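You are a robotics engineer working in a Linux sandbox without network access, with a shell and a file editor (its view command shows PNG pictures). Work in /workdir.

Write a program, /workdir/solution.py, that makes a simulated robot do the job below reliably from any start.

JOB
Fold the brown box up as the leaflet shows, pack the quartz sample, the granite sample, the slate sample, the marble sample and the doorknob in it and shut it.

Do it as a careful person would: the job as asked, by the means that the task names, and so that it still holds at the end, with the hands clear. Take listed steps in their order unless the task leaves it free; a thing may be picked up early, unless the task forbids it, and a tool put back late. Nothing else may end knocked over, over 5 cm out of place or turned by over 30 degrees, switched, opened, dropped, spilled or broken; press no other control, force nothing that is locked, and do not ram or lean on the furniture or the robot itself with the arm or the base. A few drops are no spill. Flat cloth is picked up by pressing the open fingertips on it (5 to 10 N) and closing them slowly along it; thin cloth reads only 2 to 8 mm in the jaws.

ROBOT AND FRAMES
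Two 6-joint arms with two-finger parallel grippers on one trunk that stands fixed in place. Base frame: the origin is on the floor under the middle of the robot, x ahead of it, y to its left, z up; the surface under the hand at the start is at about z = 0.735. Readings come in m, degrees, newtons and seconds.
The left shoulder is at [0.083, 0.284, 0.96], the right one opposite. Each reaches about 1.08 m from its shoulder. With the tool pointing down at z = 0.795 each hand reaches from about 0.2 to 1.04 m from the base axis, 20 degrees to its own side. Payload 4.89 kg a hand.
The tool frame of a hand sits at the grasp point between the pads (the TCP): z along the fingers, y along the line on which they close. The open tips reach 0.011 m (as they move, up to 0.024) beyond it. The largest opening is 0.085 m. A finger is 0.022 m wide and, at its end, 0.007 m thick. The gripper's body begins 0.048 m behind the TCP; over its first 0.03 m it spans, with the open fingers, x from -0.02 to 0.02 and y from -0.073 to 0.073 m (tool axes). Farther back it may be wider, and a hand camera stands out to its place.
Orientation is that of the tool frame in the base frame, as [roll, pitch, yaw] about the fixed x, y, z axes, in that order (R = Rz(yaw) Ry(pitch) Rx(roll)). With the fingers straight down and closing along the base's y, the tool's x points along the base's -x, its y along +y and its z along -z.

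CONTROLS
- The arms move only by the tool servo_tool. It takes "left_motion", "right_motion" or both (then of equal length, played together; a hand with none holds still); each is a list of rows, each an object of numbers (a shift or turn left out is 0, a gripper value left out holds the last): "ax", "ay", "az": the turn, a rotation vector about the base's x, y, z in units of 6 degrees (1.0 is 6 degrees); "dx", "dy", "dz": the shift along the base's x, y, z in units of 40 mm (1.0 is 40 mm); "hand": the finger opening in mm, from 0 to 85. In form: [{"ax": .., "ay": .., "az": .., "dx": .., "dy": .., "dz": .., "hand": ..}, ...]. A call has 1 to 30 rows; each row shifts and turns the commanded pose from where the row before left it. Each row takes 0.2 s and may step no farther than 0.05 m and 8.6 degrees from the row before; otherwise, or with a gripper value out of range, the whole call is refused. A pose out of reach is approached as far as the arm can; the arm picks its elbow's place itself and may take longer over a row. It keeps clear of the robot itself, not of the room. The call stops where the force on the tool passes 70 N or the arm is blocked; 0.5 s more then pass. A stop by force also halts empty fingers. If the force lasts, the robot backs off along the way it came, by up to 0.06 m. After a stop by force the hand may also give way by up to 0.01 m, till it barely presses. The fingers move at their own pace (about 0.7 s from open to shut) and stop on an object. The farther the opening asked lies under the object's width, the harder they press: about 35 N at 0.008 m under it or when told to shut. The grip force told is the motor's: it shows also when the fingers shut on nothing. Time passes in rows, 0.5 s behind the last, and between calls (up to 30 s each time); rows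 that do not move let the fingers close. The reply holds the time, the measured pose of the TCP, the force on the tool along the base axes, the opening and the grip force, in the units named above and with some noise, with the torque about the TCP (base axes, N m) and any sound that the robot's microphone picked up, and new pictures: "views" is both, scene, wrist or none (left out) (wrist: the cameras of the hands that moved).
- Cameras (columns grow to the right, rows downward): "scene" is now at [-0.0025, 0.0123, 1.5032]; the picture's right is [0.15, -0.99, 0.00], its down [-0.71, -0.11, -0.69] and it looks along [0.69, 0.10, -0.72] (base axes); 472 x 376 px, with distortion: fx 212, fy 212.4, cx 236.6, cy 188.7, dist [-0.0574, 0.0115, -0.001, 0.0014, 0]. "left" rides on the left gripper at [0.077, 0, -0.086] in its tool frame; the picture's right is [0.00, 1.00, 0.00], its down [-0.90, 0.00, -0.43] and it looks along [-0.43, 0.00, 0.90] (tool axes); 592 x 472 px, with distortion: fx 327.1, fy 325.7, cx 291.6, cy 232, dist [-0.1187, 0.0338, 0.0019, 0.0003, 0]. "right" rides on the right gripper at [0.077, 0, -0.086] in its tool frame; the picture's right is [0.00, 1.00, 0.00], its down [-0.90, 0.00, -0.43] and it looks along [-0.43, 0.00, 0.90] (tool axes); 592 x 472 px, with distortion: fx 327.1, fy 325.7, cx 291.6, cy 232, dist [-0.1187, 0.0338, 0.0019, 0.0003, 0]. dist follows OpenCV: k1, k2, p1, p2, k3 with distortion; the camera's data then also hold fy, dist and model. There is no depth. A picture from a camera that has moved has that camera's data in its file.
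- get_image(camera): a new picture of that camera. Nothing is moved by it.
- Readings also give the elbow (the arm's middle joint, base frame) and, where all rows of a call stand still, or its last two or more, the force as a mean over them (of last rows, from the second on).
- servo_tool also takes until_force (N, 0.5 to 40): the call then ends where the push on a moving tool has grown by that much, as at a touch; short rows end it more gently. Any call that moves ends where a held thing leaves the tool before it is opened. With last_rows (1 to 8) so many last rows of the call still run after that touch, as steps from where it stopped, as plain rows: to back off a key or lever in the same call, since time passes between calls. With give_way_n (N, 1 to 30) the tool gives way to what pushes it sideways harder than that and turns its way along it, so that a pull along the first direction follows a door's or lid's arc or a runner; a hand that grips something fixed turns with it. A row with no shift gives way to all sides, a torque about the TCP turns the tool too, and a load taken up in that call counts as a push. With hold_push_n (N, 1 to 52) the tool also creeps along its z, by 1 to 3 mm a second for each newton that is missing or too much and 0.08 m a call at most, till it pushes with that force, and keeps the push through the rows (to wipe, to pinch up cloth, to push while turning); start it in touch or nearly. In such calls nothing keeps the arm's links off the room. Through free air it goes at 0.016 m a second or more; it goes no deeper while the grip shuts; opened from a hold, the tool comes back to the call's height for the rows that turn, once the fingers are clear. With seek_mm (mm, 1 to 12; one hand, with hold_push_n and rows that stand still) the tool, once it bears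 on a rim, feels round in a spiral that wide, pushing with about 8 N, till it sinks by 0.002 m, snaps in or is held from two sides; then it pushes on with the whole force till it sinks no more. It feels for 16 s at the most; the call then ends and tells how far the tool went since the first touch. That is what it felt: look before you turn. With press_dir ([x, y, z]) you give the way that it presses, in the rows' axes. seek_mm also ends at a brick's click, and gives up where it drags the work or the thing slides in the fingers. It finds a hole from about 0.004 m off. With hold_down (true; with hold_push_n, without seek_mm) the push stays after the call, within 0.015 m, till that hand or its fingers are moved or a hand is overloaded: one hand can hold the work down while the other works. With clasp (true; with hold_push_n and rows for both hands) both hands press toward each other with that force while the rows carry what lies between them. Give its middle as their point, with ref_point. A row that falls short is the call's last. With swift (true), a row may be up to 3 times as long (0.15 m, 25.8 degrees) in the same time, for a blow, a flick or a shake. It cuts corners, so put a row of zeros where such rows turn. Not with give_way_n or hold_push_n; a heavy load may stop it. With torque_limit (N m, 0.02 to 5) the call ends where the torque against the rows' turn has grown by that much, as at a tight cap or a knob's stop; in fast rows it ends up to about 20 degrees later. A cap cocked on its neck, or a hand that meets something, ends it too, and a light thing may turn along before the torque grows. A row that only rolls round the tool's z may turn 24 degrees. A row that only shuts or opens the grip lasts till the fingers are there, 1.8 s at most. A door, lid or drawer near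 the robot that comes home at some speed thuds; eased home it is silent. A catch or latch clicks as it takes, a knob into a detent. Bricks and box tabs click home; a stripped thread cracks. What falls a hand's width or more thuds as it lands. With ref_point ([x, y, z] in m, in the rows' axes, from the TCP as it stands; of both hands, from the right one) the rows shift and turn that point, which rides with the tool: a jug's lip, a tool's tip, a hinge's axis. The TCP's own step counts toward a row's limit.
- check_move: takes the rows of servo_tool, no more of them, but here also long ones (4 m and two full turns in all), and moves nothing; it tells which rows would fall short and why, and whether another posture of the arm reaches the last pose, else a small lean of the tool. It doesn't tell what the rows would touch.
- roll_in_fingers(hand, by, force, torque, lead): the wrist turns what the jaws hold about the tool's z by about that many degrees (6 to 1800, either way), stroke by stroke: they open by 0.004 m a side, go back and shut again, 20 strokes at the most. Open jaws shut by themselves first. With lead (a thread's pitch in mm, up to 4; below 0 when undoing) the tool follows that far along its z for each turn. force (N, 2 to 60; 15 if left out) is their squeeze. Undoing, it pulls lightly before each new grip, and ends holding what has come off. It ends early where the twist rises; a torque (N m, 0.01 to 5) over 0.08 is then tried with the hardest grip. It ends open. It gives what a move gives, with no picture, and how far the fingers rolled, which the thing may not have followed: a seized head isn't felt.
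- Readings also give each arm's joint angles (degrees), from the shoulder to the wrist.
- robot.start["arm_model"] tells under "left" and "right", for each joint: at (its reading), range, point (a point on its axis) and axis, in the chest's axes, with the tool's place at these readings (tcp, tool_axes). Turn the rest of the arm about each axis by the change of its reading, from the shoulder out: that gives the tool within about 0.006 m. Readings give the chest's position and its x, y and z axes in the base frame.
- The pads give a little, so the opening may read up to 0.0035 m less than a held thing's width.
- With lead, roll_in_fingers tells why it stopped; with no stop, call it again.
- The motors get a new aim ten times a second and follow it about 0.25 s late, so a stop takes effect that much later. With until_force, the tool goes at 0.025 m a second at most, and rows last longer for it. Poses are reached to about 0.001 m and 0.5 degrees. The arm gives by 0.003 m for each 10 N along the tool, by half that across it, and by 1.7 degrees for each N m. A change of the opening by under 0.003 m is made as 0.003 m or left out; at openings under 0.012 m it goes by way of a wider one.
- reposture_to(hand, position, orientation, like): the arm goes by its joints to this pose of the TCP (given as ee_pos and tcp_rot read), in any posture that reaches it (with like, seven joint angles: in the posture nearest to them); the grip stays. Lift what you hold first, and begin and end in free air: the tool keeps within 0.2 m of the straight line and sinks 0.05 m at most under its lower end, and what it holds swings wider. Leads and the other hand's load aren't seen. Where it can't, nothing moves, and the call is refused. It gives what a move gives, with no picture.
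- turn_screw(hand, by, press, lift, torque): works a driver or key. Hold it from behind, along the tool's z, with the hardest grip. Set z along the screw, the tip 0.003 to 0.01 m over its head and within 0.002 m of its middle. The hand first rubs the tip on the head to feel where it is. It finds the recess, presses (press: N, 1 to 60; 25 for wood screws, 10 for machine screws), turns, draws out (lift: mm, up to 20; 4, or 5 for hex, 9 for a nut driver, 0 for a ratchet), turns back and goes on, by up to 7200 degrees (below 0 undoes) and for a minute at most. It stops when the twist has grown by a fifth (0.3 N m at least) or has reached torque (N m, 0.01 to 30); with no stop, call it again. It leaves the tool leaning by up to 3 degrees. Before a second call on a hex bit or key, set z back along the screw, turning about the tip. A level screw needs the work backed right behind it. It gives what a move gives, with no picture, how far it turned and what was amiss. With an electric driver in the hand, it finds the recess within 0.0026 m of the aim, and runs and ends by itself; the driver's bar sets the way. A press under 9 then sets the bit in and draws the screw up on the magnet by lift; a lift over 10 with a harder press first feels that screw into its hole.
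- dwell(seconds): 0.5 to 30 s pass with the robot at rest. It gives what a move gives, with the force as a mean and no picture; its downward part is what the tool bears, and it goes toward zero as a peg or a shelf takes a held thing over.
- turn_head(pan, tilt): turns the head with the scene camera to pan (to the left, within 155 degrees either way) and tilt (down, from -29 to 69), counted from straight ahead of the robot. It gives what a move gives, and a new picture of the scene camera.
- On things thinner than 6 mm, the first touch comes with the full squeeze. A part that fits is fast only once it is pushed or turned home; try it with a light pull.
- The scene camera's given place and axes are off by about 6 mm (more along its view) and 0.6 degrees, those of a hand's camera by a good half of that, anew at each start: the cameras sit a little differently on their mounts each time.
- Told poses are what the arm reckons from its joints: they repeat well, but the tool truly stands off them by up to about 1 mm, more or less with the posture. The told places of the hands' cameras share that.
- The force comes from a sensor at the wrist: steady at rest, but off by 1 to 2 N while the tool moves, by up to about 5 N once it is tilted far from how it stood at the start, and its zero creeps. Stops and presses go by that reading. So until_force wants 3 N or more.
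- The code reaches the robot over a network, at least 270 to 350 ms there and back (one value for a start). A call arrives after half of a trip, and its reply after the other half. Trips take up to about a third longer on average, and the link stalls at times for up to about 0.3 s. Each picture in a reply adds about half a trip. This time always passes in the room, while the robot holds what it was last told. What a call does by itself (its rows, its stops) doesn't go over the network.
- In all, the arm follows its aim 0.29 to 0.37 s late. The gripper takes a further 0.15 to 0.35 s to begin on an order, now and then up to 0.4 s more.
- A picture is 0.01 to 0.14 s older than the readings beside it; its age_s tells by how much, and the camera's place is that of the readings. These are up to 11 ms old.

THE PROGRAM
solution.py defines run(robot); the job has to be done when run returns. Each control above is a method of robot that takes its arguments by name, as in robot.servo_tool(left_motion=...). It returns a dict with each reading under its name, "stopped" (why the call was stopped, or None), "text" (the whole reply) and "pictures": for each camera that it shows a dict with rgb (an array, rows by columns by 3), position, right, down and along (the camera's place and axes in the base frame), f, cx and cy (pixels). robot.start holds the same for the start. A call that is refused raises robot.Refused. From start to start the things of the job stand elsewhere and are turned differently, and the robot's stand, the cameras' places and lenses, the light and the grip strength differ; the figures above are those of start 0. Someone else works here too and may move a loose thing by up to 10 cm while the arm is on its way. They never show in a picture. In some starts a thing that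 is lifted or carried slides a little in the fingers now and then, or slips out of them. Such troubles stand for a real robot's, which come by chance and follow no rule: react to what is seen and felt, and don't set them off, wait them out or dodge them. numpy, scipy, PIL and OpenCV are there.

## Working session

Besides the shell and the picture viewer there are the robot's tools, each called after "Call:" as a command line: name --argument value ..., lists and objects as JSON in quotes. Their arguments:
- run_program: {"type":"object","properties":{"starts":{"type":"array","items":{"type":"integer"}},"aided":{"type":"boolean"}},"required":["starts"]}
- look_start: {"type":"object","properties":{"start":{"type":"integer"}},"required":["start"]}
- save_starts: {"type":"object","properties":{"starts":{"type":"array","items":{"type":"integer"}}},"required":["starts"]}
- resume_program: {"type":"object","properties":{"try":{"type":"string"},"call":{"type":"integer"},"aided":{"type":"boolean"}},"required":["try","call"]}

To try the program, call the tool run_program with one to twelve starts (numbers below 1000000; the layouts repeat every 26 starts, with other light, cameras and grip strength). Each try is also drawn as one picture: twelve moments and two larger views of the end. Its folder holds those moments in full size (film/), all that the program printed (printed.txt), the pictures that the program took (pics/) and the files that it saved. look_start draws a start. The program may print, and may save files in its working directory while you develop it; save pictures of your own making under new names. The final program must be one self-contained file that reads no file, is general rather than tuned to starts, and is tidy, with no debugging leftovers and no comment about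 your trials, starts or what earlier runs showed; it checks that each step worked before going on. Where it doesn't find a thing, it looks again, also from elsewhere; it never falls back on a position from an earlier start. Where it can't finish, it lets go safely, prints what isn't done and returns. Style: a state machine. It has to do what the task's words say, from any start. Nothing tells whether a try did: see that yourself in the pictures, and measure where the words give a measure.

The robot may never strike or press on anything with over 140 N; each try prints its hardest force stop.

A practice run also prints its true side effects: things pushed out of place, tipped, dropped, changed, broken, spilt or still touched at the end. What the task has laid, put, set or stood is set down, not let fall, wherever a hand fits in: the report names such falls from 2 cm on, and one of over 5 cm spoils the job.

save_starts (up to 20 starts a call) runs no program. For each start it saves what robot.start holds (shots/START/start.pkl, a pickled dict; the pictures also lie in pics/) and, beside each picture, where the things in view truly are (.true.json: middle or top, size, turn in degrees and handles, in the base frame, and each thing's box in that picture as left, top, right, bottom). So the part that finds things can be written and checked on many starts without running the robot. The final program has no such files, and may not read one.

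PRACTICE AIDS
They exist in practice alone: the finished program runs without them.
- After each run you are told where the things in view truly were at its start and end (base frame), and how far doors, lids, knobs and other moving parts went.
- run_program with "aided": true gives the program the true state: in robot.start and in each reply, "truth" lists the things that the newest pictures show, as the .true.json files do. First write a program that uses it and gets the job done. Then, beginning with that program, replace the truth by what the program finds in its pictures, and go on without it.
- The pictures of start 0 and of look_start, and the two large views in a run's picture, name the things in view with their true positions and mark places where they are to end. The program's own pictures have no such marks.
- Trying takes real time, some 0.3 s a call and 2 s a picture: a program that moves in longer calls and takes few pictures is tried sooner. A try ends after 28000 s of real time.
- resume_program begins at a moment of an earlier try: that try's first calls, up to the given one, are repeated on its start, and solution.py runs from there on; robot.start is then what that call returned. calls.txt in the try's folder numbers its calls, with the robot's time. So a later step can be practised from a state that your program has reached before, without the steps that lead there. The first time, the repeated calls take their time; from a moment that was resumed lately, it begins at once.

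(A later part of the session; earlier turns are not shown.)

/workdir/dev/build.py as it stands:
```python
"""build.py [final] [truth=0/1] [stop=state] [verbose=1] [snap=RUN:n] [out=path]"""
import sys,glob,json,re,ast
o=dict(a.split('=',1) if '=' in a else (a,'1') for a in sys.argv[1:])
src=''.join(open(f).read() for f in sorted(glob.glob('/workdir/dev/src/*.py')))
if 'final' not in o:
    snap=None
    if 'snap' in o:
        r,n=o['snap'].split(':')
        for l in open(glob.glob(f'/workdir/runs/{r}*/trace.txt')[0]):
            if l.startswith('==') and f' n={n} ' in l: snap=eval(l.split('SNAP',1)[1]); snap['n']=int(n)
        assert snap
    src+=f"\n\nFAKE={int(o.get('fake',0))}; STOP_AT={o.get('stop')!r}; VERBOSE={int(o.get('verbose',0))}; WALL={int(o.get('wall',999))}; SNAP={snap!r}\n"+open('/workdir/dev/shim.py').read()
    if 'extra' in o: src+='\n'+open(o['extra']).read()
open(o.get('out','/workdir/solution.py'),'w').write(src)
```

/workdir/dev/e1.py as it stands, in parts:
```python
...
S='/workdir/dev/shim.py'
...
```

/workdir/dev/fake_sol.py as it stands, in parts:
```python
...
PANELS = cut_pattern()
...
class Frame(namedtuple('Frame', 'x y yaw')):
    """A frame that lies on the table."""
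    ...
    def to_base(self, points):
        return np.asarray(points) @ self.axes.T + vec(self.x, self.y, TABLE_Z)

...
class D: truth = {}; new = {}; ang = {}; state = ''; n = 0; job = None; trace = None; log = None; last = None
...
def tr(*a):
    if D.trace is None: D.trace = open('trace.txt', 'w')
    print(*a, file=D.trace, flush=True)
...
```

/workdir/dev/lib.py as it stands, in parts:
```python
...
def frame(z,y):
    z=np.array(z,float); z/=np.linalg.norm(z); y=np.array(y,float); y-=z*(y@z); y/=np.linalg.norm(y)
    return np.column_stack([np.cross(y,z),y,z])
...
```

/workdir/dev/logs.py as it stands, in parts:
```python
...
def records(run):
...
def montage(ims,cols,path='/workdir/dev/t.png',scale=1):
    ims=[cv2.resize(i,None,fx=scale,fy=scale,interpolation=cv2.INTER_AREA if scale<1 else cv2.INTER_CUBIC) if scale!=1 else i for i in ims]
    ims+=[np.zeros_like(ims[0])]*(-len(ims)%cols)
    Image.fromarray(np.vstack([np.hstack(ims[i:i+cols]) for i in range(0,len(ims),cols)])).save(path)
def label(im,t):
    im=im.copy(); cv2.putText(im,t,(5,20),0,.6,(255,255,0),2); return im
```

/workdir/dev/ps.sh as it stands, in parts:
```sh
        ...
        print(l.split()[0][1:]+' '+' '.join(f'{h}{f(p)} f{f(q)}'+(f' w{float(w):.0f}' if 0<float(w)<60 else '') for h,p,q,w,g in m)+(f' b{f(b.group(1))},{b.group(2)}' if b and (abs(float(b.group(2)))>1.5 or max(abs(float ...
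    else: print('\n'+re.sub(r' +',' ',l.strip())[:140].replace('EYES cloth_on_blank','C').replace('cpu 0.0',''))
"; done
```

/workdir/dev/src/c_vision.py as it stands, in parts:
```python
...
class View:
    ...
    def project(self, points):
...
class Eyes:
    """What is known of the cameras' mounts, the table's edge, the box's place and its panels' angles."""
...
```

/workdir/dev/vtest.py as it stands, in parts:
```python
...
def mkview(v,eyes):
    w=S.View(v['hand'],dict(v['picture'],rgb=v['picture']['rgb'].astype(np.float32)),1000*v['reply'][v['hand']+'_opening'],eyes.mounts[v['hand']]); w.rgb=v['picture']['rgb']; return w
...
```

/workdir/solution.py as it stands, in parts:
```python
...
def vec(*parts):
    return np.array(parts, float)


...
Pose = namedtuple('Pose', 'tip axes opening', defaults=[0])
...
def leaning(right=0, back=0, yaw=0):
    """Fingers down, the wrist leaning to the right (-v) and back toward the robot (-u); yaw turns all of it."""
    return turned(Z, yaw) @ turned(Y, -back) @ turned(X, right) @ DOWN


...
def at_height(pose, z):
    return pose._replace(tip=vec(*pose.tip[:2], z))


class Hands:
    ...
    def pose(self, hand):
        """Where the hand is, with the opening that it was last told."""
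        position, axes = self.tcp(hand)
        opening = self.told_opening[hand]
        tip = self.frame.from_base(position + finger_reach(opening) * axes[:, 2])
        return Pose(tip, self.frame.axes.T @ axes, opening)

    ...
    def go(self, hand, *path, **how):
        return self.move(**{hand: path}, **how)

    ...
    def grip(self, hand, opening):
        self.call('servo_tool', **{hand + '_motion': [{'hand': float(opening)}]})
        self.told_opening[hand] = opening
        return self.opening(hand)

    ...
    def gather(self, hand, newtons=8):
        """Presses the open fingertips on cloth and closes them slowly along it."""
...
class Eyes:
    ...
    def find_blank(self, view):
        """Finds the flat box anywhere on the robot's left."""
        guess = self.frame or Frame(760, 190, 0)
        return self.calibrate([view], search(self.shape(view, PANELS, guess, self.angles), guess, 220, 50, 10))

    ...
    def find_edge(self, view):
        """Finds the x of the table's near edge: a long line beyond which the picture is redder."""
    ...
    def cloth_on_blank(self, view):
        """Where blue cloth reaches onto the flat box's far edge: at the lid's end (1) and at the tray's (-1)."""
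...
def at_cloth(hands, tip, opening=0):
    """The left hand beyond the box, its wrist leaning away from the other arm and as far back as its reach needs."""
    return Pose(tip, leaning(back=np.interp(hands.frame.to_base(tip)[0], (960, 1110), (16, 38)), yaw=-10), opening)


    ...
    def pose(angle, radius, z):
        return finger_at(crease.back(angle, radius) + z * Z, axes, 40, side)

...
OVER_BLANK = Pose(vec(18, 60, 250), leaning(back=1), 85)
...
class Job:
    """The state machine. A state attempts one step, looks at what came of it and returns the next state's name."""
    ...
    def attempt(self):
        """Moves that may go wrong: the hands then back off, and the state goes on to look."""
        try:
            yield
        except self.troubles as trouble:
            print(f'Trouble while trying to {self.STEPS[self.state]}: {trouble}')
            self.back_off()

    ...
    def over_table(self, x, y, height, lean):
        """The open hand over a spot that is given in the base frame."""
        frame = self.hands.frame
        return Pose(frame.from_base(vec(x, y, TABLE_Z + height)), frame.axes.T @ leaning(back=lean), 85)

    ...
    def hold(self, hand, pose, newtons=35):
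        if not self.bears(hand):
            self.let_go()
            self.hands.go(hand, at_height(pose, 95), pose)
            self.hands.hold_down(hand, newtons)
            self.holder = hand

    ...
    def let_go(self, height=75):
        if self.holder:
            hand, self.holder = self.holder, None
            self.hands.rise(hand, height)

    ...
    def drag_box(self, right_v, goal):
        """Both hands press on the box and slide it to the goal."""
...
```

```bash
cd /workdir && for d in runs/049_* runs/051_* runs/052_*; do s=${d##*start}; echo $d L$((s%26)) $(grep -h PLAN $d/trace.txt) $(grep -h "cloth_on_blank" $d/trace.txt | sed 's/EYES cloth_on_blank//; s/cpu.*//' | tr -s ' ' | cut -c1-150 | tr '\n' '>') ; done | cut -c1-520; cat dev/tr.sh
```

```text
runs/049_start100 L22 PLAN zig ['1 d44 [ 71.3 196.7] [107.3 215. ]', '-1 d36 [91.2 96.8] [127.2 91. ]'] [[1.016, 0.354, 0.768]] > ['1 d46 [ 69.5 196.5] [105.5 217. ]', '-1 d12 [115.5 92.7] [151.5 89. ]'] [] >
runs/049_start102 L24 PLAN back ['1 d48 [ 67.2 228.4] [103.2 271. ]'] [] > ['1 d36 [ 78.3 237.1] [114.3 287. ]'] [] > ['1 d43 [ 71.4 232.6] [107.4 267. ]'] [] >
runs/049_start114 L10 PLAN hem ['1 d32 [ 83.5 194. ] [119.5 199. ]', '-1 d30 [97.2 92.4] [133.2 87. ]'] [[1.066, 0.355, 0.768]] > ['1 d30 [ 85.2 195. ] [121.2 201. ]', '-1 d3 [124.7 79.7] [160.7 83. ]'] [] > ['1 d16 [ 97.9 178.7] [133.9 223. ]', '-1 d8 [121.5 74. ] [157.5 81. ]'] [] > ['-1 d4 [124.5 78.5] [160.5 65. ]'] [] >
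runs/049_start126 L22 PLAN seam ['1 d44 [ 71.2 197. ] [107.2 213. ]', '-1 d36 [91.3 97.1] [127.3 91. ]'] [[1.016, 0.354, 0.768]] > ['1 d46 [ 69.3 191. ] [105.3 211. ]', '-1 d16 [111.3 99. ] [147.3 97. ]'] [] >
runs/049_start128 L24 PLAN along ['1 d46 [ 68.4 228.6] [104.4 271. ]'] [] > ['1 d36 [ 77.4 238. ] [113.4 281. ]'] [] > ['1 d40 [ 74. 234.] [110. 273.]'] [] >
runs/049_start152 L22 PLAN hem ['1 d44 [ 71.2 197. ] [107.2 213. ]', '-1 d36 [91.4 97.2] [127.4 93. ]'] [[1.016, 0.354, 0.768]] > ['1 d44 [ 71.2 198. ] [107.2 215. ]', '-1 d14 [113.4 95.4] [149.4 99. ]'] [] > ['1 d38 [ 77.5 202.2] [113.5 229. ]', '-1 d16 [111.3 93. ] [147.3 105. ]'] [] > ['1 d42 [ 73.8 203.4] [109.8 225. ]', '-1 d14 [113.2 92. ] [149.2 101. ]'] [] >
runs/049_start62 L10 PLAN zig ['1 d30 [ 85.3 194.7] [121.3 201. ]', '-1 d30 [97.2 93.4] [133.2 87. ]'] [[1.066, 0.355, 0.768]] > ['1 d30 [ 85.2 192. ] [121.2 215. ]', '-1 d6 [121.8 88.2] [157.8 71. ]'] [] >
runs/049_start88 L10 PLAN seam ['1 d30 [ 85.2 195. ] [121.2 201. ]', '-1 d30 [97.3 92.7] [133.3 87. ]'] [[1.066, 0.355, 0.768]] > ['1 d26 [ 89.3 191. ] [125.3 195. ]', '-1 d28 [99.2 96. ] [135.2 89. ]'] [] > ['-1 d30 [97.4 89.7] [133.4 93. ]'] [] > ['-1 d26 [101.3 93. ] [137.3 97. ]'] [] >
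runs/051_start140 L10 PLAN a ['1 d30 [ 85.2 195. ] [121.2 201. ]', '-1 d30 [97.2 93.4] [133.2 87. ]'] [[1.066, 0.355, 0.768]] > ['1 d36 [ 79.2 196. ] [115.2 223. ]', '-1 d32 [95.8 81.2] [131.8 77. ]'] [] > ['1 d26 [ 89.2 196.6] [125.2 217. ]', '-1 d30 [98. 82.] [134. 81.]'] [] >
runs/051_start154 L24 PLAN d ['1 d46 [ 68.4 228.6] [104.4 271. ]'] [] > ['1 d28 [ 87.3 234.6] [123.3 283. ]', '-1 d2 [113. 133.] [149. 151.]'] [] > ['1 d22 [ 81.5 249.5] [117.5 299. ]'] [] >
runs/051_start166 L10 PLAN b ['1 d30 [ 85.3 194.7] [121.3 201. ]', '-1 d30 [97.1 93. ] [133.1 87. ]'] [[1.066, 0.355, 0.768]] > ['1 d30 [ 85.2 194. ] [121.2 207. ]', '-1 d28 [99.5 82.3] [135.5 79. ]'] [] > ['1 d20 [ 95.3 192.7] [131.3 207. ]', '-1 d22 [105.3 92.8] [141.3 81. ]'] [] >
runs/051_start178 L22 PLAN a ['1 d44 [ 71.3 196.7] [107.3 213. ]', '-1 d36 [91.4 97.2] [127.4 93. ]'] [[1.016, 0.354, 0.768]] > ['1 d46 [ 69.2 197.6] [105.2 223. ]', '-1 d36 [91.2 96.8] [127.2 93. ]'] [] > ['1 d42 [ 73.1 196. ] [109.1 227. ]', '-1 d36 [91.2 98.8] [127.2 93. ]'] [] >
runs/051_start180 L24 PLAN e ['1 d48 [ 67.2 228.4] [103.2 271. ]'] [] > ['1 d46 [ 69. 229.] [105. 263.]', '-1 d20 [107.4 93.9] [143.4 97. ]'] [] > ['1 d42 [ 73.4 227.7] [109.4 267. ]'] [] >
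runs/051_start192 L10 PLAN c ['1 d32 [ 83.6 194.8] [119.6 199. ]', '-1 d30 [97.3 92.7] [133.3 87. ]'] [[1.066, 0.355, 0.768]] > ['1 d28 [ 87.1 185.6] [123.1 215. ]', '-1 d20 [107.2 82. ] [143.2 75. ]'] [] > ['-1 d20 [107.3 85. ] [143.3 75. ]'] [] >
runs/051_start204 L22 PLAN b ['1 d44 [ 71.3 196.3] [107.3 215. ]', '-1 d36 [91.2 96.8] [127.2 91. ]'] [[1.016, 0.354, 0.768]] > ['1 d52 [ 63.5 197. ] [ 99.5 225. ]', '-1 d38 [89.6 83.8] [125.6 67. ]'] [] > ['1 d46 [ 69.3 193.6] [105.3 221. ]', '-1 d40 [88. 80.3] [124. 69.]'] [] >
runs/051_start230 L22 PLAN c ['1 d44 [ 71.3 196.7] [107.3 213. ]', '-1 d36 [91.4 97.2] [127.4 93. ]'] [[1.016, 0.354, 0.768]] > ['1 d46 [ 69.2 198. ] [105.2 223. ]', '-1 d12 [115.6 91.2] [151.6 81. ]'] [] > ['1 d42 [ 73.2 196.2] [109.2 229. ]', '-1 d12 [115.4 92.3] [151.4 91. ]'] [] >
runs/052_start102 L24 PLAN f ['1 d48 [ 67.2 228.4] [103.2 271. ]'] [] > ['1 d44 [ 69.2 232.2] [105.2 273. ]'] [] > ['1 d46 [ 68. 231.1] [104. 277.]'] [] >
runs/052_start128 L24 PLAN g ['1 d46 [ 68.4 228.6] [104.4 271. ]'] [] > ['1 d46 [ 69.2 230.4] [105.2 271. ]', '-1 d-2 [117.5 131.8] [153.5 141. ]'] [] > ['1 d46 [ 68.6 229.4] [104.6 275. ]'] [] >
runs/052_start140 L10 PLAN a ['1 d30 [ 85.2 195. ] [121.2 201. ]', '-1 d30 [97.2 93.4] [133.2 87. ]'] [[1.066, 0.355, 0.768]] > ['1 d26 [ 89.2 194. ] [125.2 217. ]', '-1 d28 [99.4 94.9] [135.4 91. ]'] [] > ['1 d28 [ 87.4 195.7] [123.4 217. ]', '-1 d28 [99.1 95.4] [135.1 89. ]'] [[1.046, 0.351, 0.766]] > ['1 d20 [ 95.2 194. ] [131.2 217. ]', '-1 d24 [103.2 94.8] [139.2 89. ]'] [] >
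runs/052_start154 L24 PLAN d ['1 d48 [ 67.2 228.4] [103.2 271. ]'] [] > ['1 d42 [ 73.1 231.4] [109.1 277. ]'] [] > ['1 d46 [ 68.4 231.2] [104.4 273. ]'] [] >
runs/052_start166 L10 PLAN b ['1 d30 [ 85.2 195. ] [121.2 201. ]', '-1 d30 [97.2 94.4] [133.2 87. ]'] [[1.066, 0.355, 0.768]] > ['1 d26 [ 89.2 194. ] [125.2 217. ]', '-1 d26 [101.1 92.4] [137.1 89. ]'] [] > ['1 d26 [ 89.2 194.6] [125.2 217. ]', '-1 d28 [99.2 93.8] [135.2 89. ]'] [[1.041, 0.351, 0.765]] > ['1 d20 [ 95.2 194. ] [131.2 215. ]', '-1 d26 [101.3 96.3] [137.3 85. ]'] [] >
runs/052_start178 L22 PLAN a ['1 d44 [ 71.5 196.5] [107.5 213. ]', '-1 d36 [91.4 97.2] [127.4 91. ]'] [[1.016, 0.354, 0.768]] > ['1 d44 [ 71.2 196.6] [107.2 213. ]', '-1 d36 [91.3 96.3] [127.3 91. ]'] [[1.017, 0.354, 0.767]] > ['1 d40 [ 75.2 197.2] [111.2 223. ]', '-1 d36 [91.1 95.9] [127.1 91. ]'] [] >
runs/052_start180 L24 PLAN e ['1 d48 [ 67.2 228.4] [103.2 271. ]'] [] > ['1 d32 [ 74.8 244.1] [110.8 271. ]', '-1 d-2 [118.5 130.8] [154.5 137. ]'] [] > ['1 d34 [ 71.7 243.1] [107.7 281. ]'] [] >
runs/052_start192 L10 PLAN c ['1 d30 [ 85.2 195. ] [121.2 201. ]', '-1 d30 [97.3 92.7] [133.3 87. ]'] [[1.066, 0.355, 0.768]] > ['1 d28 [ 87.7 194.9] [123.7 219. ]', '-1 d28 [99.1 95. ] [135.1 89. ]'] [] > ['1 d28 [ 87.5 195. ] [123.5 219. ]', '-1 d30 [97.2 97.4] [133.2 89. ]'] [[1.042, 0.35, 0.766]] > ['1 d26 [ 89.3 195.6] [125.3 219. ]', '-1 d28 [99.1 95.4] [135.1 87. ]'] [] >
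runs/052_start204 L22 PLAN b ['1 d44 [ 71.2 197. ] [107.2 213. ]', '-1 d36 [91.1 97.5] [127.1 91. ]'] [[1.016, 0.354, 0.768]] > ['1 d44 [ 71.2 198. ] [107.2 215. ]', '-1 d36 [91.3 96.3] [127.3 91. ]'] [[1.017, 0.355, 0.767]] > ['1 d46 [ 69.3 195.6] [105.3 211. ]', '-1 d35 [92.7 96. ] [128.7 91. ]'] [] >
runs/052_start230 L22 PLAN c ['1 d44 [ 71.3 196.7] [107.3 213. ]', '-1 d36 [91.2 97.8] [127.2 91. ]'] [[1.016, 0.354, 0.768]] > ['1 d44 [ 71.2 198. ] [107.2 213. ]', '-1 d36 [91.2 96.8] [127.2 91. ]'] [[1.017, 0.355, 0.767]] > ['1 d40 [ 75.4 193.4] [111.4 221. ]', '-1 d34 [93.1 96.9] [129.1 93. ]'] [] >
#!/bin/bash
# tr.sh RUN from to  : trace lines of calls from..to
grep -v "SNAP" /workdir/runs/$1*/trace.txt | awk -v a=$2 -v b=$3 '/^#/{n=substr($1,2)+0} n>=a&&n<=b' | sed 's/ servo / /; s/array//g; s/  */ /g; s/\[ /[/g' | cut -c1-${4:-170}
```

```bash
cd /workdir && cat > dev/c6.py <<'EOF'
import sys; sys.path.insert(0,'/workdir/dev')
from rect import *
ims=[]; u0,u1,v0,v1=[int(x) for x in sys.argv[1].split(',')]; k=380/(u1-u0)
for spec in sys.argv[2:]:
    run,idx=spec.split(':')
    rs=[r for r in records(run) if r['kind']=='cloth_on_blank']
    for i in map(int,idx.split(',')):
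        if i>=len(rs): continue
        r=rs[i]
        e=S.Eyes(); e.mounts=r['pre']['mounts']; v=mkview(r['views'][0],e); e.frame=S.Frame(*r['frame'])
        U,V=np.meshgrid(np.arange(u0,u1,1/k),np.arange(v1,v0,-1/k))
        P=v.project(e.frame.to_base(np.c_[U.ravel(),V.ravel(),np.full(U.size,3)])).reshape(*U.shape,2).astype(np.float32)
        im=cv2.remap((255*np.clip(v.rgb/255.*1.3,0,1)**.75).astype(np.uint8),P[...,0],P[...,1],cv2.INTER_CUBIC); px=lambda a,b:(int((a-u0)*k),int((v1-b)*k))
        for p in S.PANELS.values():
            for q in p.outline: cv2.circle(im,px(*q),2,(255,0,0),-1)
        ims.append(label(im,f"{run}:{i}"))
montage(ims,4)
EOF
python3 dev/c6.py 60,170,40,150 049_start114:0,1,2,3 049_start152:1,3 049_start62:1 051_start230:2 051_start204:1,2 051_start166:1,2
```

```text
(no output)
```

View /workdir/dev/t.png

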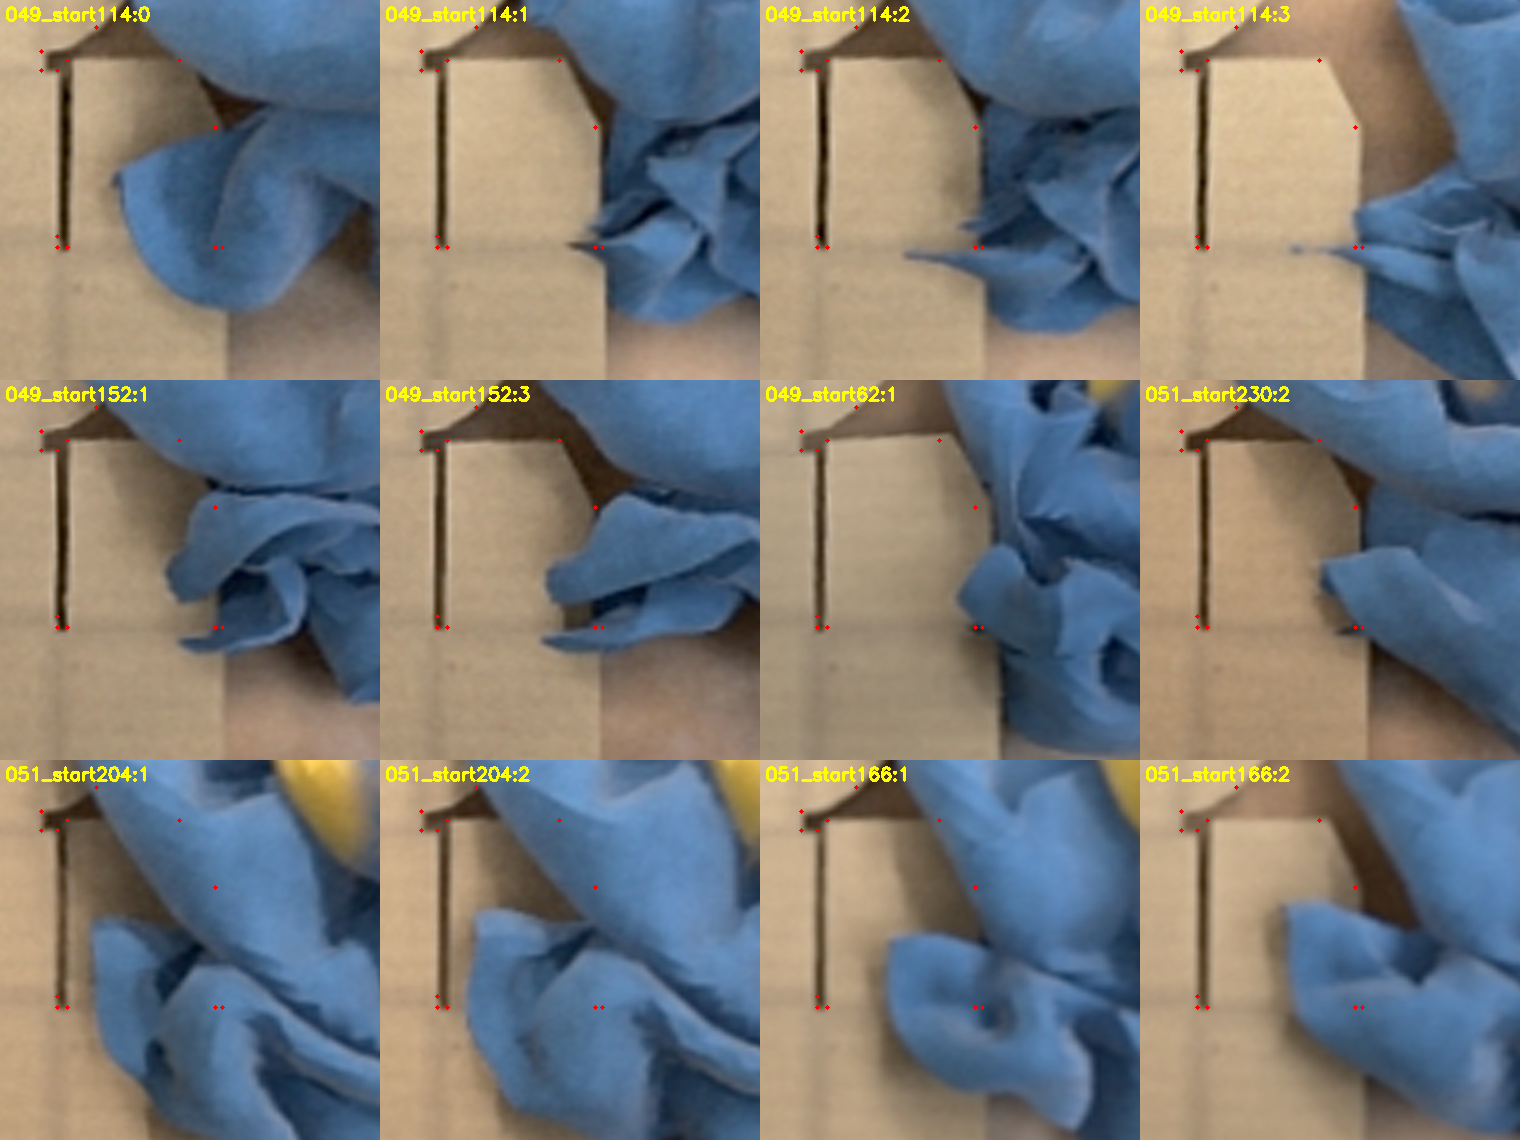

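```bash
cd /workdir && cat > dev/x9.py <<'EOF'
KEY = {0.204: 'a', 0.2925: 'b', 0.1821: 'c', 0.3631: 'a', 0.3112: 'b', 0.2666: 'c', 0.2303: 'd', 0.3071: 'e', 0.1408: 'f', 0.2555: 'g'}
def survey(self):
    D.state = 'survey'
    for spot in (None, (700, 220), (620, 120)):
        view = self.view('left', spot and self.over_table(*spot, 330, lean=3))
        if self.eyes.find_blank(view) and self.eyes.find_edge(view): break
    self.hands.frame = self.eyes.frame; self.goal_y = self.eyes.frame.y
    return 'place_blank'
Job.survey = survey
def free_blank(self):
    D.state = 'free_blank'; hands = self.hands
    plan = KEY[round(hands.robot.start['left_ee_pos'][1], 4)]; tr('PLAN', plan)
    def overview():
        v = self.view('left', OVER_BLANK)
        if self.eyes.find_blank(v): hands.frame = self.eyes.frame
        return {s.end: s for s in self.eyes.cloth_on_blank(v)}
    def draw(handle, corners, back, most=19, hold=(-25, -25), w=0, opening=62):
        above = at_cloth(hands, handle, opening)
        hands.go('left', at_height(above, 70))
        self.hold('right', Pose(vec(*hold, 9), leaning(back=36, yaw=65), w), newtons=50)
        hands.go('left', at_height(above, 35), rest=2); unloaded = hands.force('left')
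        hands.go('left', at_height(above, 3), touch=5); hands.gather('left')
        tip, force = hands.pose('left').tip, 0
        for corner in corners:
            while (way := np.linalg.norm(corner - tip)) > 1:
                tip = tip + (corner - tip) * min(1, (20 if force < 0.35 * most else 10) / way)
                hands.go('left', at_cloth(hands, tip), step=7, rest=1)
                last, force = force, np.linalg.norm(hands.force('left') - unloaded)
                if force > most and force > last - 1: break
        hands.go('left', at_cloth(hands, back), step=15); hands.grip('left', 60)
        hands.go('left', at_height(hands.pose('left'), 110), step=25)
        self.let_go()
    snags = {s.end: s for s in self.snags}
    with self.attempt():
        if plan in 'abc':
            h = vec(136, 82, 0); back = vec(160, 85, 20)
            if plan == 'a': draw(h, [vec(110, 80, 20), vec(25, 82, 16), vec(45, 145, 16), vec(70, 200, 16), vec(125, 195, 18), vec(205, 150, 20)], back)
            if plan == 'b': draw(h, [vec(120, 80, 35), vec(35, 85, 35), vec(55, 145, 35), vec(76, 195, 30), vec(125, 190, 30), vec(205, 150, 25)], back)
            if plan == 'c': draw(h, [vec(110, 74, 18), vec(5, 70, 14), vec(20, 130, 14), vec(65, 205, 14), vec(125, 205, 16), vec(205, 150, 20)], back, most=24)
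        else:
            s = snags[1]; back = vec(150, 255, 20)
            if plan == 'd': draw(vec(108, 240, 0), [vec(88, 205, 16), vec(74, 150, 16), vec(76, 65, 16), vec(135, 85, 18), vec(175, 130, 20)], back, most=24)
            if plan == 'e': draw(vec(108, 240, 0), [vec(80, 205, 28), vec(55, 150, 28), vec(55, 70, 28), vec(135, 85, 25), vec(175, 130, 20)], back, most=24)
            if plan == 'f': draw(vec(108, 240, 0), [vec(100, 200, 14), vec(95, 150, 14), vec(95, 70, 14), vec(140, 90, 18), vec(175, 130, 20)], back, most=24)
            if plan == 'g': draw(vec(108, 240, 0), [vec(74, 150, 16), vec(74, 320, 16), vec(74, 150, 16), vec(80, 350, 16), vec(160, 340, 18)], back, most=24)
    overview()
    with self.attempt(): self.drag_box(-105, Frame(*hands.frame.to_base(-25 * X)[:2], hands.frame.yaw))
    overview()
    raise Stop
Job.free_blank = free_blank
EOF
python3 dev/build.py wall=50 extra=dev/x9.py && python3 -c "import ast;ast.parse(open('solution.py').read())"
```

```text
(no output)
```

```bash
cd /workdir; ls; ls dev; ls runs | tail -5; wc -l solution.py dev/solution_054.py dev/x9.py; cat dev/x9.py
```

```text
dev
pics
runs
shots
solution.py
start0
build.py
c1.py
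c2.py
c3.py
c4.py
c5.py
c6.py
cl.py
clear.py
colours.py
e1.py
ed.py
edges.json
etest.py
fake.py
fake_sol.py
geo.py
kin.py
last_open.py
lib.py
lib0.py
lib_exp_final.py
logs.py
m_left0.png
m_left1.png
m_left2.png
m_right0.png
m_right1.png
m_right2.png
m_scene0.png
m_scene1.png
m_scene2.png
mem.py
mk.sh
mounts_030_start12.pkl
mounts_030_start18.pkl
mounts_030_start21.pkl
mounts_030_start3.pkl
pics.py
pk.sh
ps.sh
q.py
q2.py
r5.py
rect.py
replay.py
shim.py
solution_054.py
src
src_037
src_041
src_045
src_052
src_053
sum.sh
summ.py
t.png
t2.png
t2.py
t22.png
t24.png
t3.py
t4.py
t5.py
t6.py
tr.sh
ttest.py
vis.py
vtest.py
x1.py
x2.py
x3.py
x4.py
x5.py
x6.py
x7.py
x8.py
x9.py
055_start279
055_start280
055_start281
055_start282
055_start283
  2002 solution.py
  1810 dev/solution_054.py
    50 dev/x9.py
  3862 total
KEY = {0.204: 'a', 0.2925: 'b', 0.1821: 'c', 0.3631: 'a', 0.3112: 'b', 0.2666: 'c', 0.2303: 'd', 0.3071: 'e', 0.1408: 'f', 0.2555: 'g'}
def survey(self):
    D.state = 'survey'
    for spot in (None, (700, 220), (620, 120)):
        view = self.view('left', spot and self.over_table(*spot, 330, lean=3))
        if self.eyes.find_blank(view) and self.eyes.find_edge(view): break
    self.hands.frame = self.eyes.frame; self.goal_y = self.eyes.frame.y
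    return 'place_blank'
Job.survey = survey
def free_blank(self):
    D.state = 'free_blank'; hands = self.hands
    plan = KEY[round(hands.robot.start['left_ee_pos'][1], 4)]; tr('PLAN', plan)
    def overview():
        v = self.view('left', OVER_BLANK)
        if self.eyes.find_blank(v): hands.frame = self.eyes.frame
        return {s.end: s for s in self.eyes.cloth_on_blank(v)}
    def draw(handle, corners, back, most=19, hold=(-25, -25), w=0, opening=62):
        above = at_cloth(hands, handle, opening)
        hands.go('left', at_height(above, 70))
        self.hold('right', Pose(vec(*hold, 9), leaning(back=36, yaw=65), w), newtons=50)
        hands.go('left', at_height(above, 35), rest=2); unloaded = hands.force('left')
        hands.go('left', at_height(above, 3), touch=5); hands.gather('left')
        tip, force = hands.pose('left').tip, 0
        for corner in corners:
            while (way := np.linalg.norm(corner - tip)) > 1:
                tip = tip + (corner - tip) * min(1, (20 if force < 0.35 * most else 10) / way)
                hands.go('left', at_cloth(hands, tip), step=7, rest=1)
                last, force = force, np.linalg.norm(hands.force('left') - unloaded)
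                if force > most and force > last - 1: break
        hands.go('left', at_cloth(hands, back), step=15); hands.grip('left', 60)
        hands.go('left', at_height(hands.pose('left'), 110), step=25)
        self.let_go()
    snags = {s.end: s for s in self.snags}
    with self.attempt():
        if plan in 'abc':
            h = vec(136, 82, 0); back = vec(160, 85, 20)
            if plan == 'a': draw(h, [vec(110, 80, 20), vec(25, 82, 16), vec(45, 145, 16), vec(70, 200, 16), vec(125, 195, 18), vec(205, 150, 20)], back)
            if plan == 'b': draw(h, [vec(120, 80, 35), vec(35, 85, 35), vec(55, 145, 35), vec(76, 195, 30), vec(125, 190, 30), vec(205, 150, 25)], back)
            if plan == 'c': draw(h, [vec(110, 74, 18), vec(5, 70, 14), vec(20, 130, 14), vec(65, 205, 14), vec(125, 205, 16), vec(205, 150, 20)], back, most=24)
        else:
            s = snags[1]; back = vec(150, 255, 20)
            if plan == 'd': draw(vec(108, 240, 0), [vec(88, 205, 16), vec(74, 150, 16), vec(76, 65, 16), vec(135, 85, 18), vec(175, 130, 20)], back, most=24)
            if plan == 'e': draw(vec(108, 240, 0), [vec(80, 205, 28), vec(55, 150, 28), vec(55, 70, 28), vec(135, 85, 25), vec(175, 130, 20)], back, most=24)
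            if plan == 'f': draw(vec(108, 240, 0), [vec(100, 200, 14), vec(95, 150, 14), vec(95, 70, 14), vec(140, 90, 18), vec(175, 130, 20)], back, most=24)
            if plan == 'g': draw(vec(108, 240, 0), [vec(74, 150, 16), vec(74, 320, 16), vec(74, 150, 16), vec(80, 350, 16), vec(160, 340, 18)], back, most=24)
    overview()
    with self.attempt(): self.drag_box(-105, Frame(*hands.frame.to_base(-25 * X)[:2], hands.frame.yaw))
    overview()
    raise Stop
Job.free_blank = free_blank
```

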